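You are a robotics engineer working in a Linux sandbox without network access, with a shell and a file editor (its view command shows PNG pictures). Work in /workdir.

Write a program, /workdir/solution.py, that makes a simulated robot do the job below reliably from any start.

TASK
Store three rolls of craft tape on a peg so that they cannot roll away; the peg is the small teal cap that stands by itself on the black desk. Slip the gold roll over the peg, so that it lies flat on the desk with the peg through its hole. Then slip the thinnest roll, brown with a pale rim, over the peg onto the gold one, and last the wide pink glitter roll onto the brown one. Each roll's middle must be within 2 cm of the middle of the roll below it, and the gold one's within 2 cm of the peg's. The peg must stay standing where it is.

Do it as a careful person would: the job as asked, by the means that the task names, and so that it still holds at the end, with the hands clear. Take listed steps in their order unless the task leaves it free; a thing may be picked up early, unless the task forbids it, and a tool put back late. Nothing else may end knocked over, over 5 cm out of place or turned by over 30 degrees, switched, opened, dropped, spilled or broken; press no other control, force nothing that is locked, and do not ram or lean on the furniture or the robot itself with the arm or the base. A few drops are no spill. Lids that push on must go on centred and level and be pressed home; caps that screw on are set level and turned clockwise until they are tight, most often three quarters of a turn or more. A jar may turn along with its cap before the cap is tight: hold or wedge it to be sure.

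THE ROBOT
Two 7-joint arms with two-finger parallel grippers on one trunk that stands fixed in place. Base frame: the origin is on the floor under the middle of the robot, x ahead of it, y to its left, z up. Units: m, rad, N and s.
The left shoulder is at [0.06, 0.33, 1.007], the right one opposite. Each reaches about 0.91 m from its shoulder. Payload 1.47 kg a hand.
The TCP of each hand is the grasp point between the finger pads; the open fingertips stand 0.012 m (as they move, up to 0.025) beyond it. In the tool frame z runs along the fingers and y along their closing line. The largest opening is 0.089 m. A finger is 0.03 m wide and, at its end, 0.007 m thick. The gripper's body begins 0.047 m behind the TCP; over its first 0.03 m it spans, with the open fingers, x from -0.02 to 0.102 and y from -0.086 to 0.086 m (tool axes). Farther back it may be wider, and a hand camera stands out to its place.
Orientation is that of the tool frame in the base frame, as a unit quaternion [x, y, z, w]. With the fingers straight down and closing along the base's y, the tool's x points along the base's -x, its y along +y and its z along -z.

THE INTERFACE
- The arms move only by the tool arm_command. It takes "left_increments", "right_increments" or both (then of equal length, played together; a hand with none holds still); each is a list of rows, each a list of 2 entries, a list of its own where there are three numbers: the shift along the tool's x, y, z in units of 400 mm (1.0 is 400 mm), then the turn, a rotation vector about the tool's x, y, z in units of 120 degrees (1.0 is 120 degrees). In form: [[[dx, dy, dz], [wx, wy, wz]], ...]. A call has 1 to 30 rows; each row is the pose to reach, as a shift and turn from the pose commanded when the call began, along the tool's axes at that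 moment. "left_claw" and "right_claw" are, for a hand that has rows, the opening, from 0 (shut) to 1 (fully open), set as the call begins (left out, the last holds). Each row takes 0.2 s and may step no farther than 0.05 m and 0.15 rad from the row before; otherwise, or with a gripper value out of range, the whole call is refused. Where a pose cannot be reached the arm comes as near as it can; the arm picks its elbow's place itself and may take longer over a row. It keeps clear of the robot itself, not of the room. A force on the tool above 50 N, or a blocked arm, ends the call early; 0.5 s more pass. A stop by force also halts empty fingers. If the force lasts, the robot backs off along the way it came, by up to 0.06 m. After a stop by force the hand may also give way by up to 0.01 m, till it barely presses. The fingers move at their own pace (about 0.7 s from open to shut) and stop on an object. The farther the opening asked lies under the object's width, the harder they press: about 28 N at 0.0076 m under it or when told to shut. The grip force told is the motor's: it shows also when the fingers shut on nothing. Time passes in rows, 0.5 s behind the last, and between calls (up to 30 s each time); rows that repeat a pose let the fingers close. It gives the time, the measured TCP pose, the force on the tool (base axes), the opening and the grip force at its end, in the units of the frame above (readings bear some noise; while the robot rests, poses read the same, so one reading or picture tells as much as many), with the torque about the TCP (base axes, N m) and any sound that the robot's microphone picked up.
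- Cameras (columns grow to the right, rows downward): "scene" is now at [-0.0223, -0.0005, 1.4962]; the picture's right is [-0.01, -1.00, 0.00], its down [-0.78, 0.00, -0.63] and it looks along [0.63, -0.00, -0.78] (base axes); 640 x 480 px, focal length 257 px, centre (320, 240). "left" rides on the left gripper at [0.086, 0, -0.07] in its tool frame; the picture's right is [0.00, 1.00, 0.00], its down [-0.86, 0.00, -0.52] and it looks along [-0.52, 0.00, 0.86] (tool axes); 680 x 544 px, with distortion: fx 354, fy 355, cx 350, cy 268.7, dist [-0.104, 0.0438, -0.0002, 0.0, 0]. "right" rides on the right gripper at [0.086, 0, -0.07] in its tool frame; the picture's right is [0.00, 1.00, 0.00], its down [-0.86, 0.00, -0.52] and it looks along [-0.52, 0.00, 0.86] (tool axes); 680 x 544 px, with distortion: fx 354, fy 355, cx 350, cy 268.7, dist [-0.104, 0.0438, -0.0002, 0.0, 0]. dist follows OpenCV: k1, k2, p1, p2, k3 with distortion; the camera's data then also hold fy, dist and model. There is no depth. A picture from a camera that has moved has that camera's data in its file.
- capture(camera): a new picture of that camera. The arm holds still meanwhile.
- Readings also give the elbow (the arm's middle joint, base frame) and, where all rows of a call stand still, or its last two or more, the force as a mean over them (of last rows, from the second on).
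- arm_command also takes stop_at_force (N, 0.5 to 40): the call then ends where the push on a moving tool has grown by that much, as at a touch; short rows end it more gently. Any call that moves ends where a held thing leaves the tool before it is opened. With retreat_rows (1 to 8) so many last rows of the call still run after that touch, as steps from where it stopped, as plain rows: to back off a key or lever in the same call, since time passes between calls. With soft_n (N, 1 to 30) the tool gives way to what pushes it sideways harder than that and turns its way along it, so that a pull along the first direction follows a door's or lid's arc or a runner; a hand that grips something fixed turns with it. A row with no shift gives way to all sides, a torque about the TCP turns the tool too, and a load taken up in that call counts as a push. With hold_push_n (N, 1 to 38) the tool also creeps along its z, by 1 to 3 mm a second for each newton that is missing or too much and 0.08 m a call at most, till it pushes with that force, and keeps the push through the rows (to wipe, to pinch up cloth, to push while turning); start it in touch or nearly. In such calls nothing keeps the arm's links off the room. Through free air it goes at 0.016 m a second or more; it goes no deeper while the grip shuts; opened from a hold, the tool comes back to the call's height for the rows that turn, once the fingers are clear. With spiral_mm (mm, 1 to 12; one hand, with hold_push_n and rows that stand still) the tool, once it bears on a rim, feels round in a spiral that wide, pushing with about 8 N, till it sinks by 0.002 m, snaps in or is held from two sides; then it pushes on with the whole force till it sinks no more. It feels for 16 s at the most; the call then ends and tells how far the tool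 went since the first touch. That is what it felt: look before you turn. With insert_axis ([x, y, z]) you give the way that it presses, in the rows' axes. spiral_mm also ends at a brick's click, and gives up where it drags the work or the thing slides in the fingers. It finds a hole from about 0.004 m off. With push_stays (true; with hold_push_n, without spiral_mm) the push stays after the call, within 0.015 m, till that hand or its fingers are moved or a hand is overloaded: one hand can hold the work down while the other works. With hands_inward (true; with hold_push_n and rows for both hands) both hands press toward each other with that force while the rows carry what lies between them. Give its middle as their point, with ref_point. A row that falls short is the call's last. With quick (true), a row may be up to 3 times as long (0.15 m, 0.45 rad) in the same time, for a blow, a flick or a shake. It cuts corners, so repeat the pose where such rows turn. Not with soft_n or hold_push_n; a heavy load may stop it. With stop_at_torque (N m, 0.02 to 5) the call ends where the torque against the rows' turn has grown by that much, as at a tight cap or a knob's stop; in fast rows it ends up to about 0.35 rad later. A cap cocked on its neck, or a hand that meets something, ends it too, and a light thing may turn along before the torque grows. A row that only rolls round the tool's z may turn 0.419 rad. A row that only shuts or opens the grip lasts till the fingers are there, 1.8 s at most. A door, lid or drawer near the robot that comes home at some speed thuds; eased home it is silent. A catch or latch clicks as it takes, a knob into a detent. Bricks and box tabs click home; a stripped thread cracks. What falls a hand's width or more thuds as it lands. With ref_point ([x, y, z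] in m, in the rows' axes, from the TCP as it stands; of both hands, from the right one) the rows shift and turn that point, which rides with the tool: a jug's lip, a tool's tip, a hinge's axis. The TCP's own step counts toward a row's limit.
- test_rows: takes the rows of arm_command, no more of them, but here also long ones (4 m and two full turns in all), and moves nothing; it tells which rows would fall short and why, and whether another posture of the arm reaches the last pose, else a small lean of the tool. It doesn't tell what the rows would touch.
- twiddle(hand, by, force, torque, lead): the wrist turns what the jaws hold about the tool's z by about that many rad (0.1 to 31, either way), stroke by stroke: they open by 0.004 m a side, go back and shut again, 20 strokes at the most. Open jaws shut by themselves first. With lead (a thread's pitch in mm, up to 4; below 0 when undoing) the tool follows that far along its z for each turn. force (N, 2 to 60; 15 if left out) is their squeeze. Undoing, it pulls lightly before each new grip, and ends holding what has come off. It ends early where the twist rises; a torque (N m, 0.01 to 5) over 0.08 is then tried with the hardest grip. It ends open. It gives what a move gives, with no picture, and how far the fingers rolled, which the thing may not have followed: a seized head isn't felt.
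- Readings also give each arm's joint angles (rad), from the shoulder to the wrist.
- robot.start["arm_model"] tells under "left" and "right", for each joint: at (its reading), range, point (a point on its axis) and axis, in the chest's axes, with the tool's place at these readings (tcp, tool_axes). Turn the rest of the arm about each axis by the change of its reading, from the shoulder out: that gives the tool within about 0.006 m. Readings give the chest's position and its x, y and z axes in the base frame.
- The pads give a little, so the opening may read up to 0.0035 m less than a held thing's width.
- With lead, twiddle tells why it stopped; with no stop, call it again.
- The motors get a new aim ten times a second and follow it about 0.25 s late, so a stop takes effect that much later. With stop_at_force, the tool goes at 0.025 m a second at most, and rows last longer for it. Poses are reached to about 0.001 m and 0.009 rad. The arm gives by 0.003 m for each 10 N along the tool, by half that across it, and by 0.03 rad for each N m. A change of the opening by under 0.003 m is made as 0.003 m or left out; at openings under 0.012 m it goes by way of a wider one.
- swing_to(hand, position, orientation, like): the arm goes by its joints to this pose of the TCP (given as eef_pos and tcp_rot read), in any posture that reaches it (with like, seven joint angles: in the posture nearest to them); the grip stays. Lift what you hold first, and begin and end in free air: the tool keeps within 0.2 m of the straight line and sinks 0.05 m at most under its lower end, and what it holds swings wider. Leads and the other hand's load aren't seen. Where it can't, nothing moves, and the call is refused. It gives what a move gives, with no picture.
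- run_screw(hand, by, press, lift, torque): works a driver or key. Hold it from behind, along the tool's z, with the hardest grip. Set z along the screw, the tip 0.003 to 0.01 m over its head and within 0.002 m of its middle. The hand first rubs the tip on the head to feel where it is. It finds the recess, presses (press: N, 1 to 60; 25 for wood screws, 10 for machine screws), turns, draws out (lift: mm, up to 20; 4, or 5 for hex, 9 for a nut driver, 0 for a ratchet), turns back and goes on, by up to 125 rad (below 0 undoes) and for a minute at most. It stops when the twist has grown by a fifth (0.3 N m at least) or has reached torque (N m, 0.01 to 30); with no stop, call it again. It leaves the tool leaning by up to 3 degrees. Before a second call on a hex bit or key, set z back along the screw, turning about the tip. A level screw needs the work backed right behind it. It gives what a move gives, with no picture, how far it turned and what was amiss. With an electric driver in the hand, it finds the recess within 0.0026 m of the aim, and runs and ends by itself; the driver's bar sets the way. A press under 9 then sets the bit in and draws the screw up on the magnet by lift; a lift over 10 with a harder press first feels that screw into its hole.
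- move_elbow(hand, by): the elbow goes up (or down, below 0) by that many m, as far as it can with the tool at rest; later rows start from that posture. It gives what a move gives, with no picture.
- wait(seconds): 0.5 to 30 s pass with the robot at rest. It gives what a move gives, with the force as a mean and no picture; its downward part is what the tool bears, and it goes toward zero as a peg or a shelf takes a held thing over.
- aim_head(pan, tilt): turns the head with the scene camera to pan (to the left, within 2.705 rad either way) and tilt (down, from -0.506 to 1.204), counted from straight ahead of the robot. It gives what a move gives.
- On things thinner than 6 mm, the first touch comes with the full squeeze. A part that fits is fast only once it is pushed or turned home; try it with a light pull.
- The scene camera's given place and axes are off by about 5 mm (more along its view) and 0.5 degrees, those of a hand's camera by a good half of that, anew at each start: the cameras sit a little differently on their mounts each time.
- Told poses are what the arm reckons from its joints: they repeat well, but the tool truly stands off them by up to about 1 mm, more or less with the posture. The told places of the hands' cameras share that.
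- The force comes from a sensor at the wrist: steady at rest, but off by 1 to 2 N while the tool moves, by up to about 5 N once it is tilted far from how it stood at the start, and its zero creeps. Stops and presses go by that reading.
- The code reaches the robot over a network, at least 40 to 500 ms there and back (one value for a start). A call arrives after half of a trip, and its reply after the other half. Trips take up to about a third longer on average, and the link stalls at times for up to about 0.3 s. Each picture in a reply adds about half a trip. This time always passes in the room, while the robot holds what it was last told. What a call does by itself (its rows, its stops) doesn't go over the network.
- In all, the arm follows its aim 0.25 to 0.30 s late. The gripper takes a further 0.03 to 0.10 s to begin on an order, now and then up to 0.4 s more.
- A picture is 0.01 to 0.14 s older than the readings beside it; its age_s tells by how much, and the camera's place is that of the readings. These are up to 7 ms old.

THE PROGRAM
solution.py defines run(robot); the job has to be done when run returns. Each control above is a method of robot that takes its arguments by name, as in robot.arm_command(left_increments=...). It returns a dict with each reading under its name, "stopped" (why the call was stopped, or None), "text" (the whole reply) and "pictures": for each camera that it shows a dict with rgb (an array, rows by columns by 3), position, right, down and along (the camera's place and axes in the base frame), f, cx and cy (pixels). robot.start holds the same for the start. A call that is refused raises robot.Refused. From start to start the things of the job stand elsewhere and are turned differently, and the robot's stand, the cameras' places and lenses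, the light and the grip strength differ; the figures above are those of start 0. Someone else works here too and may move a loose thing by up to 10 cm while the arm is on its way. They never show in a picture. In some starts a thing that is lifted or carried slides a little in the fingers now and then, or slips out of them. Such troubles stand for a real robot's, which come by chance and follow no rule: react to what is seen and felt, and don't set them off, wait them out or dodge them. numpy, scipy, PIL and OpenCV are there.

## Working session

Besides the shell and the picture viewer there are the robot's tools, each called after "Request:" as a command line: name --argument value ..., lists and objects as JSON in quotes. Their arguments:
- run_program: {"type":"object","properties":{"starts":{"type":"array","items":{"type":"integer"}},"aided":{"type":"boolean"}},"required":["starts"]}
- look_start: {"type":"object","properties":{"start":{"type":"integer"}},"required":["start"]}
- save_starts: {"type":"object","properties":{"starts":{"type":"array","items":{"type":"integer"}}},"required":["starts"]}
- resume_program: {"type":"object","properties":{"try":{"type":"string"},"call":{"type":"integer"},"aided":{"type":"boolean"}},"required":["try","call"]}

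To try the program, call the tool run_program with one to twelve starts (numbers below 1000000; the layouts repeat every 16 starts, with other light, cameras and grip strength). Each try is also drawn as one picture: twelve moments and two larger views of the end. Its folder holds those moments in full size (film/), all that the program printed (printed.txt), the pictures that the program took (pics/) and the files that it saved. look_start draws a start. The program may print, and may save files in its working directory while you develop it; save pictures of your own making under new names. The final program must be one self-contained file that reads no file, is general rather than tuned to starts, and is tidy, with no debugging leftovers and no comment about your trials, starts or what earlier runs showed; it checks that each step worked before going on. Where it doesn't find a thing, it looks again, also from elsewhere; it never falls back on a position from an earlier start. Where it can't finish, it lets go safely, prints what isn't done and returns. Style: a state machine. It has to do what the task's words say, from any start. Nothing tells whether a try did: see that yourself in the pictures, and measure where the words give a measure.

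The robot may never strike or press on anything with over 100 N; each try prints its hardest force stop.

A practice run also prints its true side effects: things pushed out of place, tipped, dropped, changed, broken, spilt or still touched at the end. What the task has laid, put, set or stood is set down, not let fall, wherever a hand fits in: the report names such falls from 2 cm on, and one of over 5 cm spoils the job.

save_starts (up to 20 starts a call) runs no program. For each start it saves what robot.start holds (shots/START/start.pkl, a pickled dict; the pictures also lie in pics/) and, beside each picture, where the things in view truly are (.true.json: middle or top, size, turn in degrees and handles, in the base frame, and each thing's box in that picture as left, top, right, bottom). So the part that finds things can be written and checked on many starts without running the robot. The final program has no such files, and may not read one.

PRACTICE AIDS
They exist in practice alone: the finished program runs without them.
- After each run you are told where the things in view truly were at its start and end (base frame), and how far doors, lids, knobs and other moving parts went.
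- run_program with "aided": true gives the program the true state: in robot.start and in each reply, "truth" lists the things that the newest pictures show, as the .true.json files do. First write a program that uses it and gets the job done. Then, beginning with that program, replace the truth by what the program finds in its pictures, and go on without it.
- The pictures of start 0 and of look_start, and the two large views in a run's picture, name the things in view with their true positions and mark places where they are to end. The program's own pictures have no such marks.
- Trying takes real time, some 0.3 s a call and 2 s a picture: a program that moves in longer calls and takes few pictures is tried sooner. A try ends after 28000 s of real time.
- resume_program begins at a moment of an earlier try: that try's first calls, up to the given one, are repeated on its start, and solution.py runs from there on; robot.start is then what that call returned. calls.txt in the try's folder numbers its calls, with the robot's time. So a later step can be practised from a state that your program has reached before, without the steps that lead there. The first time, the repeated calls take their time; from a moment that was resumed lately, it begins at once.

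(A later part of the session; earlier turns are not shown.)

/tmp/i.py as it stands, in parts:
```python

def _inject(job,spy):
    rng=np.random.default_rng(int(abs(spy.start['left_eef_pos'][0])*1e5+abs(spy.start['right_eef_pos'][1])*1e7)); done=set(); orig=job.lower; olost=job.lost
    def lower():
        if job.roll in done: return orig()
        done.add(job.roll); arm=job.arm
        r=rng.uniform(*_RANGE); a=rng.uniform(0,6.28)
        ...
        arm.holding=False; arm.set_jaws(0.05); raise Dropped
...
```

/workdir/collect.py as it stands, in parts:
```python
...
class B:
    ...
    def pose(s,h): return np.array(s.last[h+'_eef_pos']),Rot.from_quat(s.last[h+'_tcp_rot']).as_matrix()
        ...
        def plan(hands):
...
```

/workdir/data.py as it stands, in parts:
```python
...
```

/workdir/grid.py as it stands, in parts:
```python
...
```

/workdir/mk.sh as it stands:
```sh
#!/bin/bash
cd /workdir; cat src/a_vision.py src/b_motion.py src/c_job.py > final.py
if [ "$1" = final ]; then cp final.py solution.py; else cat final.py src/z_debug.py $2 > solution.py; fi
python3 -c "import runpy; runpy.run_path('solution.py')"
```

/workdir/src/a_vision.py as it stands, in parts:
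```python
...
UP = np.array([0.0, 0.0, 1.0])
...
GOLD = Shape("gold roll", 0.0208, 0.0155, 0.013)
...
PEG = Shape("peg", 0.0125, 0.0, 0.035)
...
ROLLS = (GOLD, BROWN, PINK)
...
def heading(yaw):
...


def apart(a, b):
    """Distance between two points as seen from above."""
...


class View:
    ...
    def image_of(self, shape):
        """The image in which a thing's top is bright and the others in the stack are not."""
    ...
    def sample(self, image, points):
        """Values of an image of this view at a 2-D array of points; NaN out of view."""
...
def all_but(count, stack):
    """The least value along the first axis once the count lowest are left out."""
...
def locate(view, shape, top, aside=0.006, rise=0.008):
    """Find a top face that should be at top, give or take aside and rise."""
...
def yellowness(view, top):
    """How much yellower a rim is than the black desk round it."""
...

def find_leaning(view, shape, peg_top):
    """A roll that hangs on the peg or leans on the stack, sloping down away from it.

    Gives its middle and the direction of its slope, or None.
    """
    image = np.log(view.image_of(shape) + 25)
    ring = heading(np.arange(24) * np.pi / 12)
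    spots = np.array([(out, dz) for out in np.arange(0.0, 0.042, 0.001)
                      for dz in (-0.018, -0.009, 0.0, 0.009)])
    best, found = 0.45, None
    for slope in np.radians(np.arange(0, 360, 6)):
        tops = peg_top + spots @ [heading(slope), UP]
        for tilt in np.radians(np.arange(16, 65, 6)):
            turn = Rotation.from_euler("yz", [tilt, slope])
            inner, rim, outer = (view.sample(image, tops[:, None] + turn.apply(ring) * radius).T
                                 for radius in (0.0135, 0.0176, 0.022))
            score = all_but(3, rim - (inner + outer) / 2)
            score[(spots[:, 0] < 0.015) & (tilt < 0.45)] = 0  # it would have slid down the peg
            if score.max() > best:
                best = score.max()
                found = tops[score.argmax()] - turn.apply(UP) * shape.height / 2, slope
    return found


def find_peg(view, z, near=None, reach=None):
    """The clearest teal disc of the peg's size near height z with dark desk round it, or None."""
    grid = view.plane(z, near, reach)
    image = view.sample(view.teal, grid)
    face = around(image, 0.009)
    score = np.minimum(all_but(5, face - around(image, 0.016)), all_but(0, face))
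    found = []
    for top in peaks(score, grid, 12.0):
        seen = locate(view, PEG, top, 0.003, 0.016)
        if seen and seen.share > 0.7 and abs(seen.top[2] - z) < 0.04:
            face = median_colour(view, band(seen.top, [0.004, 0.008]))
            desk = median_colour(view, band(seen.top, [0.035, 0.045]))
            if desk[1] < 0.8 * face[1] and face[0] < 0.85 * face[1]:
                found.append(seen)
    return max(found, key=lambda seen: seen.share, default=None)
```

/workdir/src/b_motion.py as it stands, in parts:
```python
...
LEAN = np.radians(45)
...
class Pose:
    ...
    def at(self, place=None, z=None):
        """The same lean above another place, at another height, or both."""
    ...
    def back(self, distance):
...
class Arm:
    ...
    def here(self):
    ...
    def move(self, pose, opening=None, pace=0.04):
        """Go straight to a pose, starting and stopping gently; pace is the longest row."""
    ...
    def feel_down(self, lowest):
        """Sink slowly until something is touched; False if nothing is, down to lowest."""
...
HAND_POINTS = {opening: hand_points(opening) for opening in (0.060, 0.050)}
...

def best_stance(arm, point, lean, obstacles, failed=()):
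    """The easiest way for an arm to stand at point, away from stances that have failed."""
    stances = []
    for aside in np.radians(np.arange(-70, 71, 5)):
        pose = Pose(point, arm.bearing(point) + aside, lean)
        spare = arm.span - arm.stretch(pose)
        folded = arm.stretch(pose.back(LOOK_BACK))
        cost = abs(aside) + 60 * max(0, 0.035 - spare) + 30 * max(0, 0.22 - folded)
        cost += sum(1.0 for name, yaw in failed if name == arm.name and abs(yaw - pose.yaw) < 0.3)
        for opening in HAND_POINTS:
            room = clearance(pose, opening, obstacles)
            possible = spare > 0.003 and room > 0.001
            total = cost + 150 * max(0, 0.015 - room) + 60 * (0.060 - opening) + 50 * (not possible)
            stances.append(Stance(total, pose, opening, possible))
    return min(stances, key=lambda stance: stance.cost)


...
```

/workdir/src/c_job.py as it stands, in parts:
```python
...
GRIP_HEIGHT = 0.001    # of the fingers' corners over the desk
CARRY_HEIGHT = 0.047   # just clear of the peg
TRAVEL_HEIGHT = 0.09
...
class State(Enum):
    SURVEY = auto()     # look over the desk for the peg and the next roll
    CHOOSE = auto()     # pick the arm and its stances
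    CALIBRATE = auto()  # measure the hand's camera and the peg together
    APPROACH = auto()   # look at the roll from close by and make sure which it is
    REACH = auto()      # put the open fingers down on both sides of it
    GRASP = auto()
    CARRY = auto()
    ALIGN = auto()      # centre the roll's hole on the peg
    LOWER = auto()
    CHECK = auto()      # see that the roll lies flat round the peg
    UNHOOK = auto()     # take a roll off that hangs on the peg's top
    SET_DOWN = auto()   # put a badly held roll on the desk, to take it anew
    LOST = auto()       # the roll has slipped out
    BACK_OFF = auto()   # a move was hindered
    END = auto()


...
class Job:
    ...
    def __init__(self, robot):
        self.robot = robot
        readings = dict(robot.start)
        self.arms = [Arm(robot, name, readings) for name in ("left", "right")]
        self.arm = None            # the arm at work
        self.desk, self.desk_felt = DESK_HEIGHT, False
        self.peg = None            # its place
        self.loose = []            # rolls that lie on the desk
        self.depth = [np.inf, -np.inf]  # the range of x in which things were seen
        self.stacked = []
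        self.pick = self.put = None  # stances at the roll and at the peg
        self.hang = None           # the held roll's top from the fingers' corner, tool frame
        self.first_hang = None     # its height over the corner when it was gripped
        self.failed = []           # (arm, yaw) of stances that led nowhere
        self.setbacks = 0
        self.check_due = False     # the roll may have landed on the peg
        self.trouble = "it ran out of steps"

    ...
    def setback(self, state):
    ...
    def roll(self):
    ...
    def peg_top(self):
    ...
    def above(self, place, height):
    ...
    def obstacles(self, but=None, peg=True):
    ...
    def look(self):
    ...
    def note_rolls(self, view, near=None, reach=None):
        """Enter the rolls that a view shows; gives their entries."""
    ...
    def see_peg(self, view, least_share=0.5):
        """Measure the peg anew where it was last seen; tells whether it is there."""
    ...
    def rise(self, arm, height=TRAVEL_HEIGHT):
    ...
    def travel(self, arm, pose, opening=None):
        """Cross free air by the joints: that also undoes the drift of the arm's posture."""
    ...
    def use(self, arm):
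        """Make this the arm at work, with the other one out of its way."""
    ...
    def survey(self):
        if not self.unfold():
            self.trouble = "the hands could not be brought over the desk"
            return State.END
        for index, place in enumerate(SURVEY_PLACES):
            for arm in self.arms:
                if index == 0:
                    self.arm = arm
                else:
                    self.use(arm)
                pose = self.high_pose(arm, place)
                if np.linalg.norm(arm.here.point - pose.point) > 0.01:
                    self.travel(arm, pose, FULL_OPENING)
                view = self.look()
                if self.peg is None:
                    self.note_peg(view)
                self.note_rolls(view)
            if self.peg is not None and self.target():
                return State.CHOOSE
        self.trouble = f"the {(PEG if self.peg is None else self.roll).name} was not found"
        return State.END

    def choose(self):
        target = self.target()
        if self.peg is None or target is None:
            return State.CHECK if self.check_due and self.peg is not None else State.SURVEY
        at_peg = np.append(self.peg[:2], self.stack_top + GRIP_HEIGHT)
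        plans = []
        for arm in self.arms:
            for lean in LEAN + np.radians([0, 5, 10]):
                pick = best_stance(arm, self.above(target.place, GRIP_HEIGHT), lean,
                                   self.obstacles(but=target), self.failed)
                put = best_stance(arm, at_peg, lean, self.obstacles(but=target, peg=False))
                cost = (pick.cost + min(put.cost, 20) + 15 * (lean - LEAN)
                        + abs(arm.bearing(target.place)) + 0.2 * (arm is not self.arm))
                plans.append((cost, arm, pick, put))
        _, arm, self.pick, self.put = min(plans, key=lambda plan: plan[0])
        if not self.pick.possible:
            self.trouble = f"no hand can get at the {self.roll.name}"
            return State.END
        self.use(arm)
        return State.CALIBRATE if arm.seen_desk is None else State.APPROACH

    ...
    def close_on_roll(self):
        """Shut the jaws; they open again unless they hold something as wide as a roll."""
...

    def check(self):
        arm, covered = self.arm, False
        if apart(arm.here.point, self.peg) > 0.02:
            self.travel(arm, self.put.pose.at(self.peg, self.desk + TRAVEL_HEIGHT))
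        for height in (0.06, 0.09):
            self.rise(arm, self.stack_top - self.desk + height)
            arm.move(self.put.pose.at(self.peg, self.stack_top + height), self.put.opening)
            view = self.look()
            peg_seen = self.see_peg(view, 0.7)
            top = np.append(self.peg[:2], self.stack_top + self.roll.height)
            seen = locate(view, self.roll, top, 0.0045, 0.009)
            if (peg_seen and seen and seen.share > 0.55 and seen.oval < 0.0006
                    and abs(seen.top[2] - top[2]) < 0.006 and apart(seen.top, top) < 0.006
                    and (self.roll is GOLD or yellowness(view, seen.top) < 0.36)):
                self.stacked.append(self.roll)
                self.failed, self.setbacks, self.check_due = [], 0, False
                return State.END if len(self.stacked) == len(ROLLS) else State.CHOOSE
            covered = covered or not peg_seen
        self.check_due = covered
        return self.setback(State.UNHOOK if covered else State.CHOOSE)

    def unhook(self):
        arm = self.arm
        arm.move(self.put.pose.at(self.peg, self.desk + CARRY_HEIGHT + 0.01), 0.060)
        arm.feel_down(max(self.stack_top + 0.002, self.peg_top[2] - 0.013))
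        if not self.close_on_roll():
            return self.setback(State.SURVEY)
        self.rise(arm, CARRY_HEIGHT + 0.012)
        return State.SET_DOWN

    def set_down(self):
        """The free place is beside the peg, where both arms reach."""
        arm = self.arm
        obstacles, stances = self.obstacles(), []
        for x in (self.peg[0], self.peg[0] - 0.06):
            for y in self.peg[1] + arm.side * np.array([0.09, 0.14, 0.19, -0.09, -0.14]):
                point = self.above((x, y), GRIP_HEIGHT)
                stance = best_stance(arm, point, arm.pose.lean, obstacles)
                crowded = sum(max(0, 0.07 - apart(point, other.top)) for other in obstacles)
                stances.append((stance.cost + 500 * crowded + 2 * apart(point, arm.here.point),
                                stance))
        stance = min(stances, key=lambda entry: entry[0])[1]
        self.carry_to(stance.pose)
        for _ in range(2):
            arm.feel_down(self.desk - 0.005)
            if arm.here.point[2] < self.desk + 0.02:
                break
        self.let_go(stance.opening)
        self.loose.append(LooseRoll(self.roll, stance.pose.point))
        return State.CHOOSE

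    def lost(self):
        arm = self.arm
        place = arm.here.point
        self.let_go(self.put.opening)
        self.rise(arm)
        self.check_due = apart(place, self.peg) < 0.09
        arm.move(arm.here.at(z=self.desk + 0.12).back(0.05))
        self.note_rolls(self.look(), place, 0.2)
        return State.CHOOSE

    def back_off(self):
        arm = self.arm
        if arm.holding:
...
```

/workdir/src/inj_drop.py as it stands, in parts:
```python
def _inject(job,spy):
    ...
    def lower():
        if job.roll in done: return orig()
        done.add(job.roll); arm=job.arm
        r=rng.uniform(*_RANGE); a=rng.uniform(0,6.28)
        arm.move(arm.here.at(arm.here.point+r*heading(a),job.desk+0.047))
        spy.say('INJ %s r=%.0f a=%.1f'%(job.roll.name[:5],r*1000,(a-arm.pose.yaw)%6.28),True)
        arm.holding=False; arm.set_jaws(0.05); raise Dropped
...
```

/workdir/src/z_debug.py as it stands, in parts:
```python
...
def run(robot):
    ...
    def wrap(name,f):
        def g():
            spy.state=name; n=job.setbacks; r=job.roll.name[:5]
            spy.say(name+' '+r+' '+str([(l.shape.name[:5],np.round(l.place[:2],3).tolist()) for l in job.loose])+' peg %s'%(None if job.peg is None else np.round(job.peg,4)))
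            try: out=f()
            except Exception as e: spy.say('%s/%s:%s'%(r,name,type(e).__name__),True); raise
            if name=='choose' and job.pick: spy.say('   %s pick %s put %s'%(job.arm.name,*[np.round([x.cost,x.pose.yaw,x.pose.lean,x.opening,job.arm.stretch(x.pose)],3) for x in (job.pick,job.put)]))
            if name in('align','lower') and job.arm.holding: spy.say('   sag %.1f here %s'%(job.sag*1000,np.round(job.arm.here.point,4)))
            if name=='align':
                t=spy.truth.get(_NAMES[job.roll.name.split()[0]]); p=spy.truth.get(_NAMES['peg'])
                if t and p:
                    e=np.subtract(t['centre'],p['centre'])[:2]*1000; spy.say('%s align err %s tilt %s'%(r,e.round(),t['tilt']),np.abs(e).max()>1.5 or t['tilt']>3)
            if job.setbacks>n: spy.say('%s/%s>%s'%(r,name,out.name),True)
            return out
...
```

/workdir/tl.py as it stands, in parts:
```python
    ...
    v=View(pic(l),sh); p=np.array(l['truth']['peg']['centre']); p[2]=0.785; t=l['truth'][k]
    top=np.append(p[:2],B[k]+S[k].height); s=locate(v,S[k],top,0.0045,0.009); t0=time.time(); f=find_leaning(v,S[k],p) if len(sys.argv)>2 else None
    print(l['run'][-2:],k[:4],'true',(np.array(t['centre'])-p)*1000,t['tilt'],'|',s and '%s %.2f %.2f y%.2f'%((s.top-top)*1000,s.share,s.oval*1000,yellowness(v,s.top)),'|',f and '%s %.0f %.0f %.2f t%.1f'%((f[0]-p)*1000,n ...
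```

```bash
cd /workdir && python3 - <<'E'
def sub(p,pairs):
    s=open(p).read()
    for a,b,*n in pairs:
        assert s.count(a)==(n[0] if n else 1),(s.count(a),a)
        s=s.replace(a,b)
    open(p,'w').write(s)
s=open('src/a_vision.py').read()
a=s.index('def find_leaning'); b=s.index('def find_peg(')
s=s[:a]+'''def find_tilted(view, shape, peg_top):
    """A roll that hangs on the peg or leans on the stack, sloping down away from it.

    Gives its middle and the direction of its slope, or None.
    """
    peg = locate(view, PEG, peg_top)
    nearest = 0.02 if peg and peg.share > 0.9 else 0.0  # one that hangs hides some of the peg
    spots = np.array([(out, dz) for out in np.arange(nearest, 0.042, 0.001)
                      for dz in (-0.018, -0.009, 0.0, 0.009)])
    image = np.log(view.image_of(shape) + 25)
    ring = heading(np.arange(24) * np.pi / 12)
    best, found = 0.4, None
    for slope in np.radians(np.arange(0, 360, 6)):
        tops = peg_top + spots @ [heading(slope), UP]
        for tilt in np.radians(np.arange(16, 65, 6)):
            turn = Rotation.from_euler("yz", [tilt, slope])
            inner, rim, outer = (view.sample(image, tops[:, None] + turn.apply(ring) * radius).T
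                                 for radius in (0.0135, 0.0176, 0.022))
            score = all_but(3, rim - (inner + outer) / 2)
            if score.max() > best:
                best = score.max()
                found = tops[score.argmax()] - turn.apply(UP) * shape.height / 2, slope
    return found


'''+s[b:]
open('src/a_vision.py','w').write(s)
sub('src/b_motion.py',[
('''def best_stance(arm, point, lean, obstacles, failed=()):
    """The easiest way for an arm to stand at point, away from stances that have failed."""''',
'''def best_stance(arm, point, lean, obstacles, failed=(), along=None):
    """The easiest way for an arm to stand at point, away from stances that have failed.

    With along, the hand should point in that direction or against it.
    """'''),
('''        for opening in HAND_POINTS:
''','''        if along is not None:
            cost += 8 * np.sin(pose.yaw - along) ** 2
        for opening in HAND_POINTS:
'''),
])
s=open('src/c_job.py').read()
a=s.index('    def check(self)'); b=s.index('    def set_down(')
s=s[:a]+'''    def check(self):
        arm = self.arm
        if apart(arm.here.point, self.peg) > 0.02:
            self.travel(arm, self.put.pose.at(self.peg, self.desk + TRAVEL_HEIGHT))
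        for height in (0.06, 0.09):
            self.rise(arm, self.stack_top - self.desk + height)
            arm.move(self.put.pose.at(self.peg, self.stack_top + height), self.put.opening)
            view = self.look()
            if self.see_seated(view):
                self.stacked.append(self.roll)
                self.failed, self.setbacks, self.check_due = [], 0, False
                return State.END if len(self.stacked) == len(ROLLS) else State.CHOOSE
        self.tilted = find_tilted(view, self.roll, self.peg_top)
        self.check_due = self.tilted is not None
        return self.setback(State.UNHOOK if self.tilted else State.CHOOSE)

    def see_seated(self, view):
        """Whether the peg stands, with the roll flat round it on top of the stack."""
        if not self.see_peg(view, 0.7):
            return False
        top = np.append(self.peg[:2], self.stack_top + self.roll.height)
        seen = locate(view, self.roll, top, 0.0045, 0.009)
        return bool(seen and seen.share > 0.55 and seen.oval < 0.0006
                    and abs(seen.top[2] - top[2]) < 0.006 and apart(seen.top, top) < 0.006
                    and (self.roll is GOLD or yellowness(view, seen.top) < 0.36))

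    def unhook(self):
        """The jaws close across the slope, where the roll has its full width."""
        middle, slope = self.tilted
        self.loose = [loose for loose in self.loose if apart(loose.place, middle) > 0.03]
        point = self.above(middle, GRIP_HEIGHT)
        if apart(middle, self.peg) < 0.024:
            point[2] = max(self.stack_top + 0.002, self.peg_top[2] - 0.016)
        plans = [(best_stance(arm, point, LEAN, self.obstacles(), self.failed, slope), arm)
                 for arm in self.arms]
        stance, arm = min(plans, key=lambda plan: plan[0].cost + (plan[1] is not self.arm))
        self.use(arm)
        self.put = best_stance(arm, self.above(self.peg, TRAVEL_HEIGHT), LEAN, [])
        self.travel(arm, stance.pose.at(z=self.desk + TRAVEL_HEIGHT), stance.opening)
        arm.move(stance.pose.at(z=self.desk + 0.06))
        arm.feel_down(point[2])
        if not self.close_on_roll():
            self.failed.append((arm.name, stance.pose.yaw))
            return self.setback(State.SURVEY)
        self.rise(arm, CARRY_HEIGHT + 0.01)
        return State.SET_DOWN

'''+s[b:]
open('src/c_job.py','w').write(s)
sub('src/c_job.py',[
('''        self.check_due = apart(place, self.peg) < 0.09
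        arm.move(arm.here.at(z=self.desk + 0.12).back(0.05))
        self.note_rolls(self.look(), place, 0.2)
        return State.CHOOSE
''','''        arm.move(arm.here.at(z=self.desk + 0.12).back(0.05))
        self.note_rolls(self.look(), place, 0.2)
        target = self.target()
        self.check_due = apart(target.place if target else place, self.peg) < 0.045 + 0.07 * (not target)
        return State.CHECK if self.check_due else State.CHOOSE
'''),
('''            if self.peg is not None and self.target():
                return State.CHOOSE
''','''            if self.peg is not None and (self.target() or self.check_due):
                return State.CHOOSE
'''),
('''        self.check_due = False     # the roll may have landed on the peg
''','''        self.check_due = False     # the roll may have landed on or against the peg
        self.tilted = None         # the middle and slope of a roll that has
'''),
('UNHOOK = auto()     # take a roll off that hangs on the peg\'s top','UNHOOK = auto()     # pick up a roll that hangs on the peg or leans on the stack'),
])
sub('src/c_job.py',[('''        target = self.target()
        self.check_due = apart(target.place if target else place, self.peg) < 0.045 + 0.07 * (not target)
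''','''        target = self.target()
        self.check_due = target is None or apart(target.place, self.peg) < 0.045
''')])
sub('src/z_debug.py',[("t['tilt']>3","3<t['tilt']<177"),("                if t and p:","                if t and p and np.abs(np.subtract(t['centre'],p['centre'])).max()<0.035:")])
E
sed -i 's/r=rng.uniform(\*_RANGE)/r=rng.uniform(*_RANGE[int(rng.random()<0.5)])/' src/inj_drop.py
(cat src/inj_drop.py; echo "_RANGE=[(0.0025,0.008),(0.026,0.038)]") > /tmp/i.py; ./mk.sh dev /tmp/i.py
```

```text
(no output)
```

Request:
run_program --starts '[33,34,36,37,38,39]' --aided true

```text
start 33: the program ran to its end; ended at 348 s after 209 calls; force stops 0; side effects: washi glitter tipped; washi gold tipped; picture: runs/013_start33/film.png
truly, at the start (base frame, m): foil washi tape middle [0.629, -0.401, 0.756], turned 2.0 degrees; desk front strip top [0.69, 0.2, 0.75], turned -90.0 degrees; lettered washi tape middle [0.772, 0.359, 0.754], turned 64.0 degrees; glitter washi tape middle [0.758, 0.012, 0.758], turned -133.0 degrees; glue stick cap middle [0.69, -0.05, 0.767], turned -90.0 degrees
truly, at the end (base frame, m): 
Not on the peg: pink roll; the pink roll was not found.
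INJ gold  r=8 a=4.3; gold /lower:Dropped; landed [  3. -48.] z 0.756 tilt 180; gold /approach>CHOOSE; INJ brown r=30 a=3.2; PEG [0.693, -0.051, 0.767] tilt 0 in lower; brown/lower:Dropped; landed [-29.  15.] z 0.762 tilt 24; brown/check>UNHOOK; brown align err [-29.  15.] tilt 24; INJ pink  r=30 a=1.1; pink /lower:Dropped; landed [65. 63.] z 0.758 tilt 0; pink /check>UNHOOK; pink /unhook>SURVEY; pink /check>CHOOSE

start 34: the program ran to its end; ended at 363 s after 247 calls; force stops 0; side effects: none; picture: runs/013_start34/film.png
truly, at the start (base frame, m): foil washi tape middle [0.716, -0.294, 0.756], turned 171.0 degrees; desk front strip top [0.74, 0.15, 0.75], turned -90.0 degrees; lettered washi tape middle [0.702, 0.299, 0.754], turned -92.0 degrees; glitter washi tape middle [0.832, 0.028, 0.758], turned 177.0 degrees; glue stick cap middle [0.74, -0.1, 0.767], turned -90.0 degrees; bead bracelet middle [0.96, -0.124, 0.755], turned -90.0 degrees; review notepad middle [0.979, -0.252, 0.752], turned -89.0 degrees
truly, at the end (base frame, m): foil washi tape middle [0.731, -0.1, 0.756], turned -165.0 degrees; desk front strip top [0.74, 0.15, 0.75], turned -90.0 degrees; lettered washi tape middle [0.733, -0.099, 0.767], turned -163.0 degrees; glitter washi tape middle [0.732, -0.1, 0.779], turned 138.0 degrees; glue stick middle [0.74, 0.65, 0.791], turned -90.0 degrees
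truly, parts that move: ink pad lid turns from 0 (shut) to 180 (open) degrees: 180 at the start, 180 to 180 on the way, 180 at the end
The gold, brown and pink rolls are on the peg.
INJ gold  r=31 a=0.0; PEG [0.73, -0.1, 0.767] tilt 0 in lower; gold /lower:Dropped; landed [36.  8.] z 0.756 tilt 0; gold /check>UNHOOK; brown/carry:Dropped; landed [-48.  70.] z 0.754 tilt 0; INJ brown r=30 a=3.9; PEG [0.732, -0.1, 0.767] tilt 0 in lower; brown/lower:Dropped; landed [-31.  -8.] z 0.762 tilt 24; brown/check>UNHOOK; pink /carry:Dropped; landed [100. 128.] z 0.758 tilt 0; INJ pink  r=32 a=4.6; pink /lower:Dropped; landed [-21. -25.] z 0.769 tilt 39; pink /check>UNHOOK; pink /approach>CHOOSE

start 36: the program ran to its end; ended at 290 s after 217 calls; force stops 0; side effects: none; picture: runs/013_start36/film.png
truly, at the start (base frame, m): foil washi tape middle [0.651, -0.422, 0.756], turned -132.0 degrees; desk front strip top [0.69, 0.15, 0.75], turned -90.0 degrees; lettered washi tape middle [0.727, 0.122, 0.754], turned 132.0 degrees; glitter washi tape middle [0.587, -0.109, 0.758], turned -112.0 degrees; glue stick cap middle [0.69, -0.1, 0.767], turned -90.0 degrees
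truly, at the end (base frame, m): foil washi tape middle [0.691, -0.107, 0.756], turned -52.0 degrees; desk front strip top [0.69, 0.15, 0.75], turned -90.0 degrees; lettered washi tape middle [0.692, -0.107, 0.767], turned 171.0 degrees; glitter washi tape middle [0.692, -0.107, 0.779], turned -87.0 degrees; glue stick middle [0.69, 0.65, 0.791], turned -90.0 degrees; glue stick cap middle [0.692, -0.106, 0.767], turned -89.0 degrees
truly, parts that move: ink pad lid turns from 0 (shut) to 180 (open) degrees: 180 at the start, 180 to 180 on the way, 180 at the end
The gold, brown and pink rolls are on the peg.
INJ gold  r=29 a=1.3; PEG [0.69, -0.106, 0.767] tilt 0 in lower; gold /lower:Dropped; landed [-3. 33.] z 0.756 tilt 0; gold /check>UNHOOK; INJ brown r=7 a=4.9; brown/lower:Dropped; landed [-1. -5.] z 0.78 tilt 45; brown/check>UNHOOK; INJ pink  r=31 a=2.7; PEG [0.692, -0.106, 0.767] tilt 0 in lower; pink /lower:Dropped; landed [-33.   4.] z 0.769 tilt 39; pink /check>UNHOOK; pink /approach>CHOOSE

start 37: the program ran to its end; ended at 341 s after 224 calls; force stops 0; side effects: none; picture: runs/013_start37/film.png
truly, at the start (base frame, m): foil washi tape middle [0.654, -0.22, 0.756], turned 65.0 degrees; desk front strip top [0.74, 0.2, 0.75], turned -90.0 degrees; lettered washi tape middle [0.774, 0.33, 0.754], turned 92.0 degrees; glitter washi tape middle [0.659, 0.258, 0.758], turned -124.0 degrees; glue stick cap middle [0.74, -0.05, 0.767], turned -90.0 degrees; glue stick middle [0.74, 0.7, 0.791], turned -90.0 degrees; box lid middle [0.985, 0.295, 0.847], turned -90.0 degrees; bead bracelet middle [0.96, -0.074, 0.755], turned -90.0 degrees
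truly, at the end (base frame, m): foil washi tape middle [0.748, -0.05, 0.756], turned 117.0 degrees; desk front strip top [0.74, 0.2, 0.75], turned -90.0 degrees; lettered washi tape middle [0.749, -0.05, 0.767], turned 49.0 degrees; glitter washi tape middle [0.747, -0.051, 0.779], turned 157.0 degrees
truly, parts that move: ink pad lid turns from 0 (shut) to 180 (open) degrees: 180 at the start, 180 to 180 on the way, 180 at the end
The gold, brown and pink rolls are on the peg.
INJ gold  r=31 a=2.4; PEG [0.747, -0.051, 0.767] tilt 0 in lower; gold /lower:Dropped; landed [-33.  10.] z 0.756 tilt 0; gold /check>UNHOOK; brown/reach>CHOOSE; brown/approach>CHOOSE; INJ brown r=7 a=0.7; brown/lower:Dropped; landed [7. 5.] z 0.78 tilt 48; brown/check>UNHOOK; brown/approach>CHOOSE; INJ pink  r=33 a=4.9; pink /lower:Dropped; landed [-11. -33.] z 0.769 tilt 37; pink /check>UNHOOK; pink /approach>CHOOSE

start 38: the program ran to its end; ended at 284 s after 210 calls; force stops 0; side effects: washi glitter tipped; picture: runs/013_start38/film.png
truly, at the start (base frame, m): foil washi tape middle [0.8, -0.01, 0.756], turned -4.0 degrees; desk front strip top [0.74, 0.2, 0.75], turned -90.0 degrees; lettered washi tape middle [0.724, 0.104, 0.754], turned -144.0 degrees; glitter washi tape middle [0.861, -0.105, 0.758], turned -167.0 degrees; glue stick cap middle [0.74, -0.05, 0.767], turned -90.0 degrees; torn sticker middle [0.945, 0.172, 0.75], turned -78.0 degrees
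truly, at the end (base frame, m): foil washi tape middle [0.74, -0.049, 0.756], turned -65.0 degrees; desk front strip top [0.74, 0.2, 0.75], turned -90.0 degrees; lettered washi tape middle [0.738, -0.048, 0.767], turned -147.0 degrees; glitter washi tape middle [0.738, -0.047, 0.779], turned 20.0 degrees
The gold, brown and pink rolls are on the peg.
INJ gold  r=34 a=0.9; gold /lower:Dropped; landed [ 9. 33.] z 0.756 tilt 0; gold /check>UNHOOK; brown/approach>CHOOSE; INJ brown r=28 a=6.2; PEG [0.737, -0.048, 0.767] tilt 0 in lower; brown/lower:Dropped; landed [ 27. -19.] z 0.762 tilt 24; brown/check>UNHOOK; brown/approach>CHOOSE; INJ pink  r=27 a=3.0; pink /lower:Dropped; landed [-69. -25.] z 0.758 tilt 180

start 39: the program ran to its end; ended at 357 s after 213 calls; force stops 0; side effects: none; picture: runs/013_start39/film.png
truly, at the start (base frame, m): foil washi tape middle [0.58, -0.373, 0.756], turned -145.0 degrees; desk front strip top [0.69, 0.25, 0.75], turned -90.0 degrees; lettered washi tape middle [0.641, 0.173, 0.754], turned -137.0 degrees; glitter washi tape middle [0.794, 0.011, 0.758], turned 102.0 degrees; glue stick cap middle [0.69, 0.0, 0.767], turned -90.0 degrees; torn sticker middle [0.895, 0.222, 0.75], turned -78.0 degrees; blossom note pack middle [0.917, 0.119, 0.751], turned -90.0 degrees
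truly, at the end (base frame, m): foil washi tape middle [0.687, 0.004, 0.756], turned -97.0 degrees; desk front strip top [0.69, 0.25, 0.75], turned -90.0 degrees; lettered washi tape middle [0.688, 0.003, 0.767], turned -164.0 degrees; glitter washi tape middle [0.689, 0.004, 0.779], turned 73.0 degrees; glue stick middle [0.69, 0.75, 0.791], turned -90.0 degrees
The gold, brown and pink rolls are on the peg.
INJ gold  r=30 a=5.0; PEG [0.686, 0.004, 0.767] tilt 0 in lower; gold /lower:Dropped; landed [ 23. -25.] z 0.756 tilt 0; gold /check>UNHOOK; INJ brown r=31 a=3.3; PEG [0.688, 0.004, 0.767] tilt 0 in lower; brown/lower:Dropped; landed [-32.   8.] z 0.762 tilt 23; brown/check>UNHOOK; INJ pink  r=31 a=3.5; pink /lower:Dropped; landed [-33.   6.] z 0.769 tilt 40; pink /check>UNHOOK; pink /approach>CHOOSE
```

```bash
cd /workdir && grep -v " J " runs/013_start33/trace.txt | sed -E 's/ +/ /g' | awk '/INJ pink/{f=1} f' | cut -c1-130 | grep -vE "^ [0-9.]+ (left|right) pick|locate peg" | head -40; python3 grid.py pics/a.png 3 0.68 - $(ls runs/013_start33/pics/*.png | tail -18 | head -9)
```

```text
 253.2 INJ pink r=30 a=1.1
 254.9 pink /lower:Dropped
 254.9 lost pink [] peg [ 0.6918 -0.0509 0.7853]
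 260.2 pic 51
 260.2 landed [65. 63.] z 0.758 tilt 0
 260.2 check pink [] peg [ 0.6918 -0.0509 0.7853]
 263.4 pic 52
 263.4 locate pink roll ([-0.4, 0.9, -6.6], 0.6, 0.52)
 266.9 pic 53
 266.9 locate pink roll ([0.5, 0.2, -17.5], 0.94, 0.1)
 266.9 pink /check>UNHOOK
 266.9 unhook pink [] peg [ 0.6918 -0.0506 0.7853]
 278.3 pink /unhook>SURVEY
 278.3 survey pink [] peg [ 0.6918 -0.0506 0.7853]
 285.1 pic 54
 289.7 pic 55
 289.7 choose pink [] peg [ 0.6918 -0.0506 0.7853]
 289.7 check pink [] peg [ 0.6918 -0.0506 0.7853]
 294.5 pic 56
 294.5 locate pink roll ([0.5, 0.1, -16.5], 0.97, 0.07)
 298.1 pic 57
 298.1 locate pink roll ([0.5, 0.1, -16.1], 0.97, 0.09)
 298.1 pink /check>CHOOSE
 298.1 choose pink [] peg [ 0.6926 -0.0513 0.7853]
 298.1 survey pink [] peg [ 0.6926 -0.0513 0.7853]
 298.1 pic 58
 304.2 pic 59
 309.8 pic 60
 316.9 pic 61
 321.9 pic 62
 325.5 pic 63
 330.0 pic 64
 335.1 pic 65
 340.0 pic 66
 345.0 pic 67
```

View /workdir/pics/a.png

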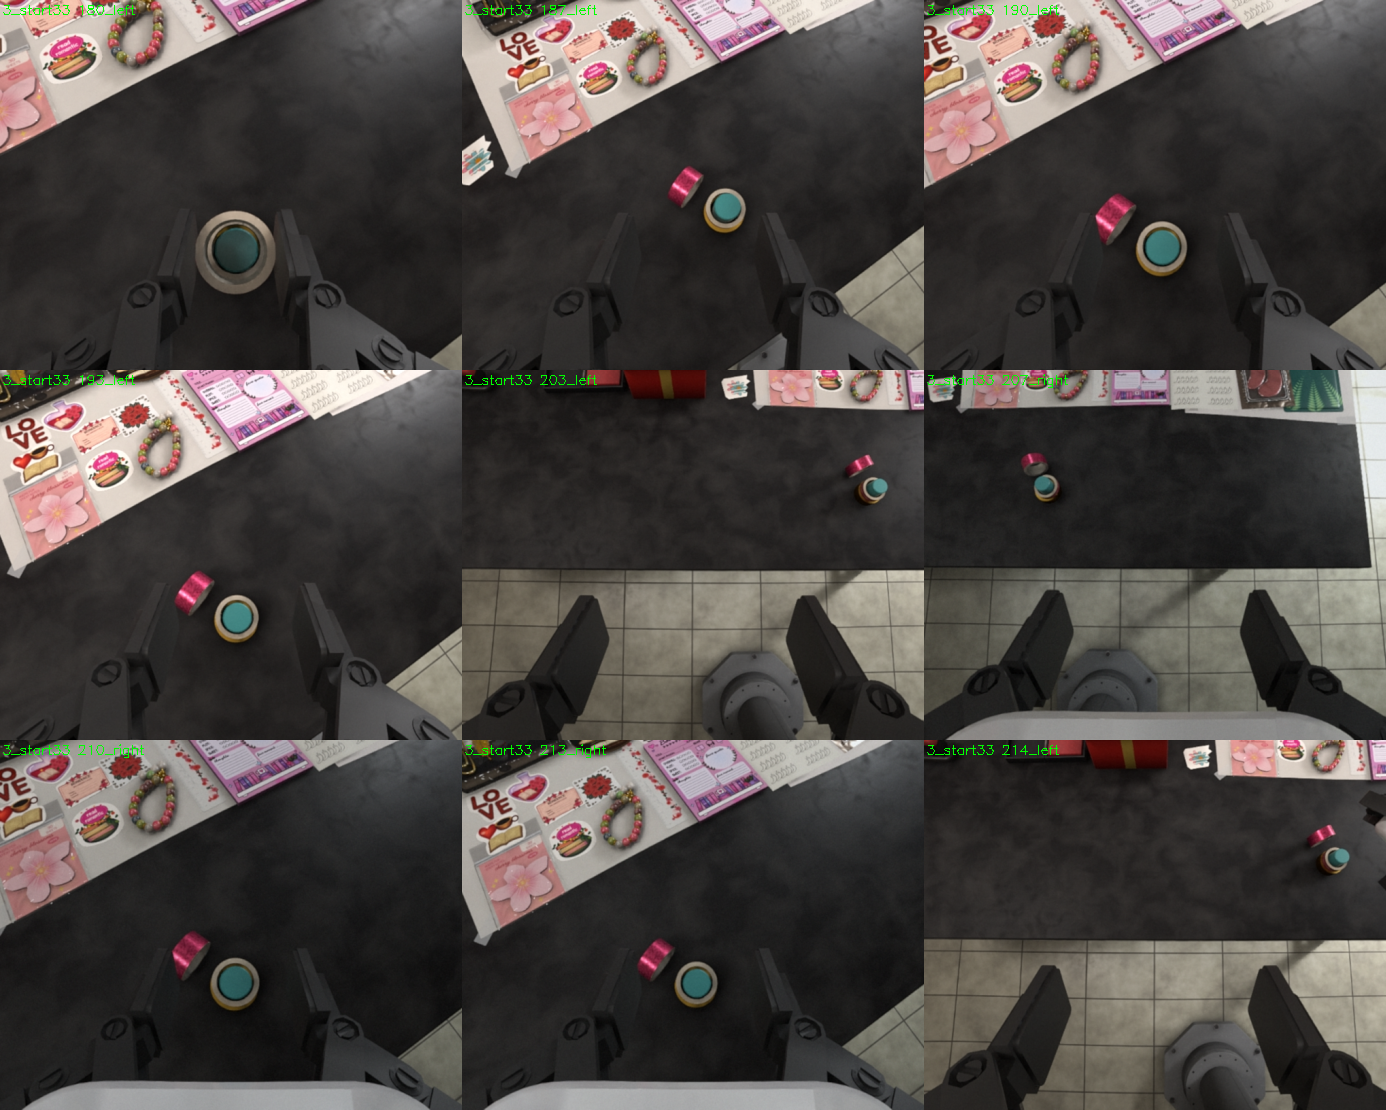

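```bash
cd /workdir && python3 - <<'E'
def sub(p,pairs):
    s=open(p).read()
    for a,b,*n in pairs:
        assert s.count(a)==(n[0] if n else 1),(s.count(a),a)
        s=s.replace(a,b)
    open(p,'w').write(s)
sub('src/c_job.py',[
('''        seen = locate(view, self.roll, top, 0.0045, 0.009)
        return bool(seen and seen.share > 0.55 and seen.oval < 0.0006
                    and abs(seen.top[2] - top[2]) < 0.006 and''','''        seen = locate(view, self.roll, top, 0.0045, 0.015)
        return bool(seen and seen.share > 0.7 and seen.oval < 0.0004
                    and abs(seen.top[2] - top[2]) < 0.006 and'''),
])
E
sed -i 's/0.0045,0.009/0.0045,0.015/' tl.py; python3 tl.py 'runs/01[0-3]*' | awk '{print}' | sed -E 's/ +/ /g; s/\| None$//' > /tmp/tl.txt; wc -l /tmp/tl.txt; python3 - <<'E'
import re,numpy as np
ok=[];bad=[]
for l in open('/tmp/tl.txt'):
    n=[float(x) for x in re.findall(r'-?\d+\.?\d*',l)]
    if len(n)<11: print(l.strip()); continue
    k=l.split()[1]; seated=np.hypot(n[1],n[2])<4.5 and (n[4]<3 or n[4]>177)
    acc=n[8]>0.7 and n[9]<0.4 and abs(n[7])<6 and np.hypot(n[5],n[6])<6 and (k=='gold' or n[10]<0.36)
    if seated: ok.append(n[7:11])
    if seated!=acc or (not seated and n[8]>0.6): print(l.strip())
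ok=np.array(ok); print(len(ok),ok.min(0),ok.max(0))
E
./mk.sh dev
```

```text
96 /tmp/tl.txt
39 brow true [-32. 1. -23.] 25 | [-2.1 -1.2 0.9] 0.83 0.02 y0.70
39 brow true [-32. 1. -23.] 25 | [-1.9 -1.3 2.8] 0.85 0.05 y0.71
33 brow true [-29. 15. -23.] 24 | [-2.7 2.1 1.4] 0.81 0.02 y0.71
33 brow true [-29. 15. -23.] 24 | [-2.8 2.4 2.8] 0.79 0.02 y0.70
33 pink true [ 65. 63. -27.] 0 | [ -0.7 0.7 -17.7] 1.00 0.06 y0.11
33 pink true [ 65. 63. -27.] 0 | [ -0.7 0.6 -17.2] 0.94 0.11 y0.12
33 pink true [ 65. 63. -27.] 0 | [ -0.1 -0.3 -16.1] 0.97 0.07 y0.14
33 pink true [ 65. 63. -27.] 0 | [ 0.1 -0.3 -15.8] 0.97 0.09 y0.12
34 gold true [ 36. 8. -29.] 0 | None
34 gold true [ 36. 8. -29.] 0 | None
34 brow true [-31. -8. -23.] 24 | [-1.6 -1.4 1.3] 0.81 0.04 y0.69
34 brow true [-31. -8. -23.] 24 | [-1.6 -1.5 3.2] 0.81 0.05 y0.69
34 pink true [-21. -25. -16.] 39 | [ 0.3 -0.3 -17. ] 0.82 0.06 y0.10
34 pink true [-21. -25. -16.] 39 | [ 0.2 -0. -16.7] 0.82 0.12 y0.11
36 gold true [ -3. 33. -29.] 0 | None
36 gold true [ -3. 33. -29.] 0 | None
36 pink true [-33. 4. -16.] 39 | [ 0.2 -1. -16.1] 0.79 0.02 y0.11
36 pink true [-33. 4. -16.] 39 | [ 0.3 -0.9 -15.5] 0.82 0.01 y0.11
37 gold true [-33. 10. -29.] 0 | None
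37 gold true [-33. 10. -29.] 0 | None
37 pink true [-11. -33. -16.] 37 | [ 1.3 1.2 -17.2] 0.86 0.09 y0.14
37 pink true [-11. -33. -16.] 37 | [ 1.4 1.4 -16.8] 0.86 0.06 y0.16
38 gold true [ 9. 33. -29.] 0 | None
38 gold true [ 9. 33. -29.] 0 | None
38 brow true [ 27. -19. -23.] 24 | [ 2.7 -1.6 -0.6] 0.85 0.07 y0.65
38 brow true [ 27. -19. -23.] 24 | [ 2.6 -1.3 1.9] 0.81 0.04 y0.66
39 gold true [ 23. -25. -29.] 0 | None
39 gold true [ 23. -25. -29.] 0 | None
39 brow true [-32. 8. -23.] 23 | [-1.3 0.3 1.6] 0.83 0.03 y0.69
39 brow true [-32. 8. -23.] 23 | [-1.1 -0.2 3. ] 0.82 0.05 y0.70
39 pink true [-33. 6. -16.] 40 | [ -1.3 -1.4 -14.7] 0.79 0.13 y0.04
39 pink true [-33. 6. -16.] 40 | [ -1.3 -1.8 -13.7] 0.79 0.18 y0.07
56 [-3.    0.9   0.    0.06] [2.6  1.   0.12 0.74]
```

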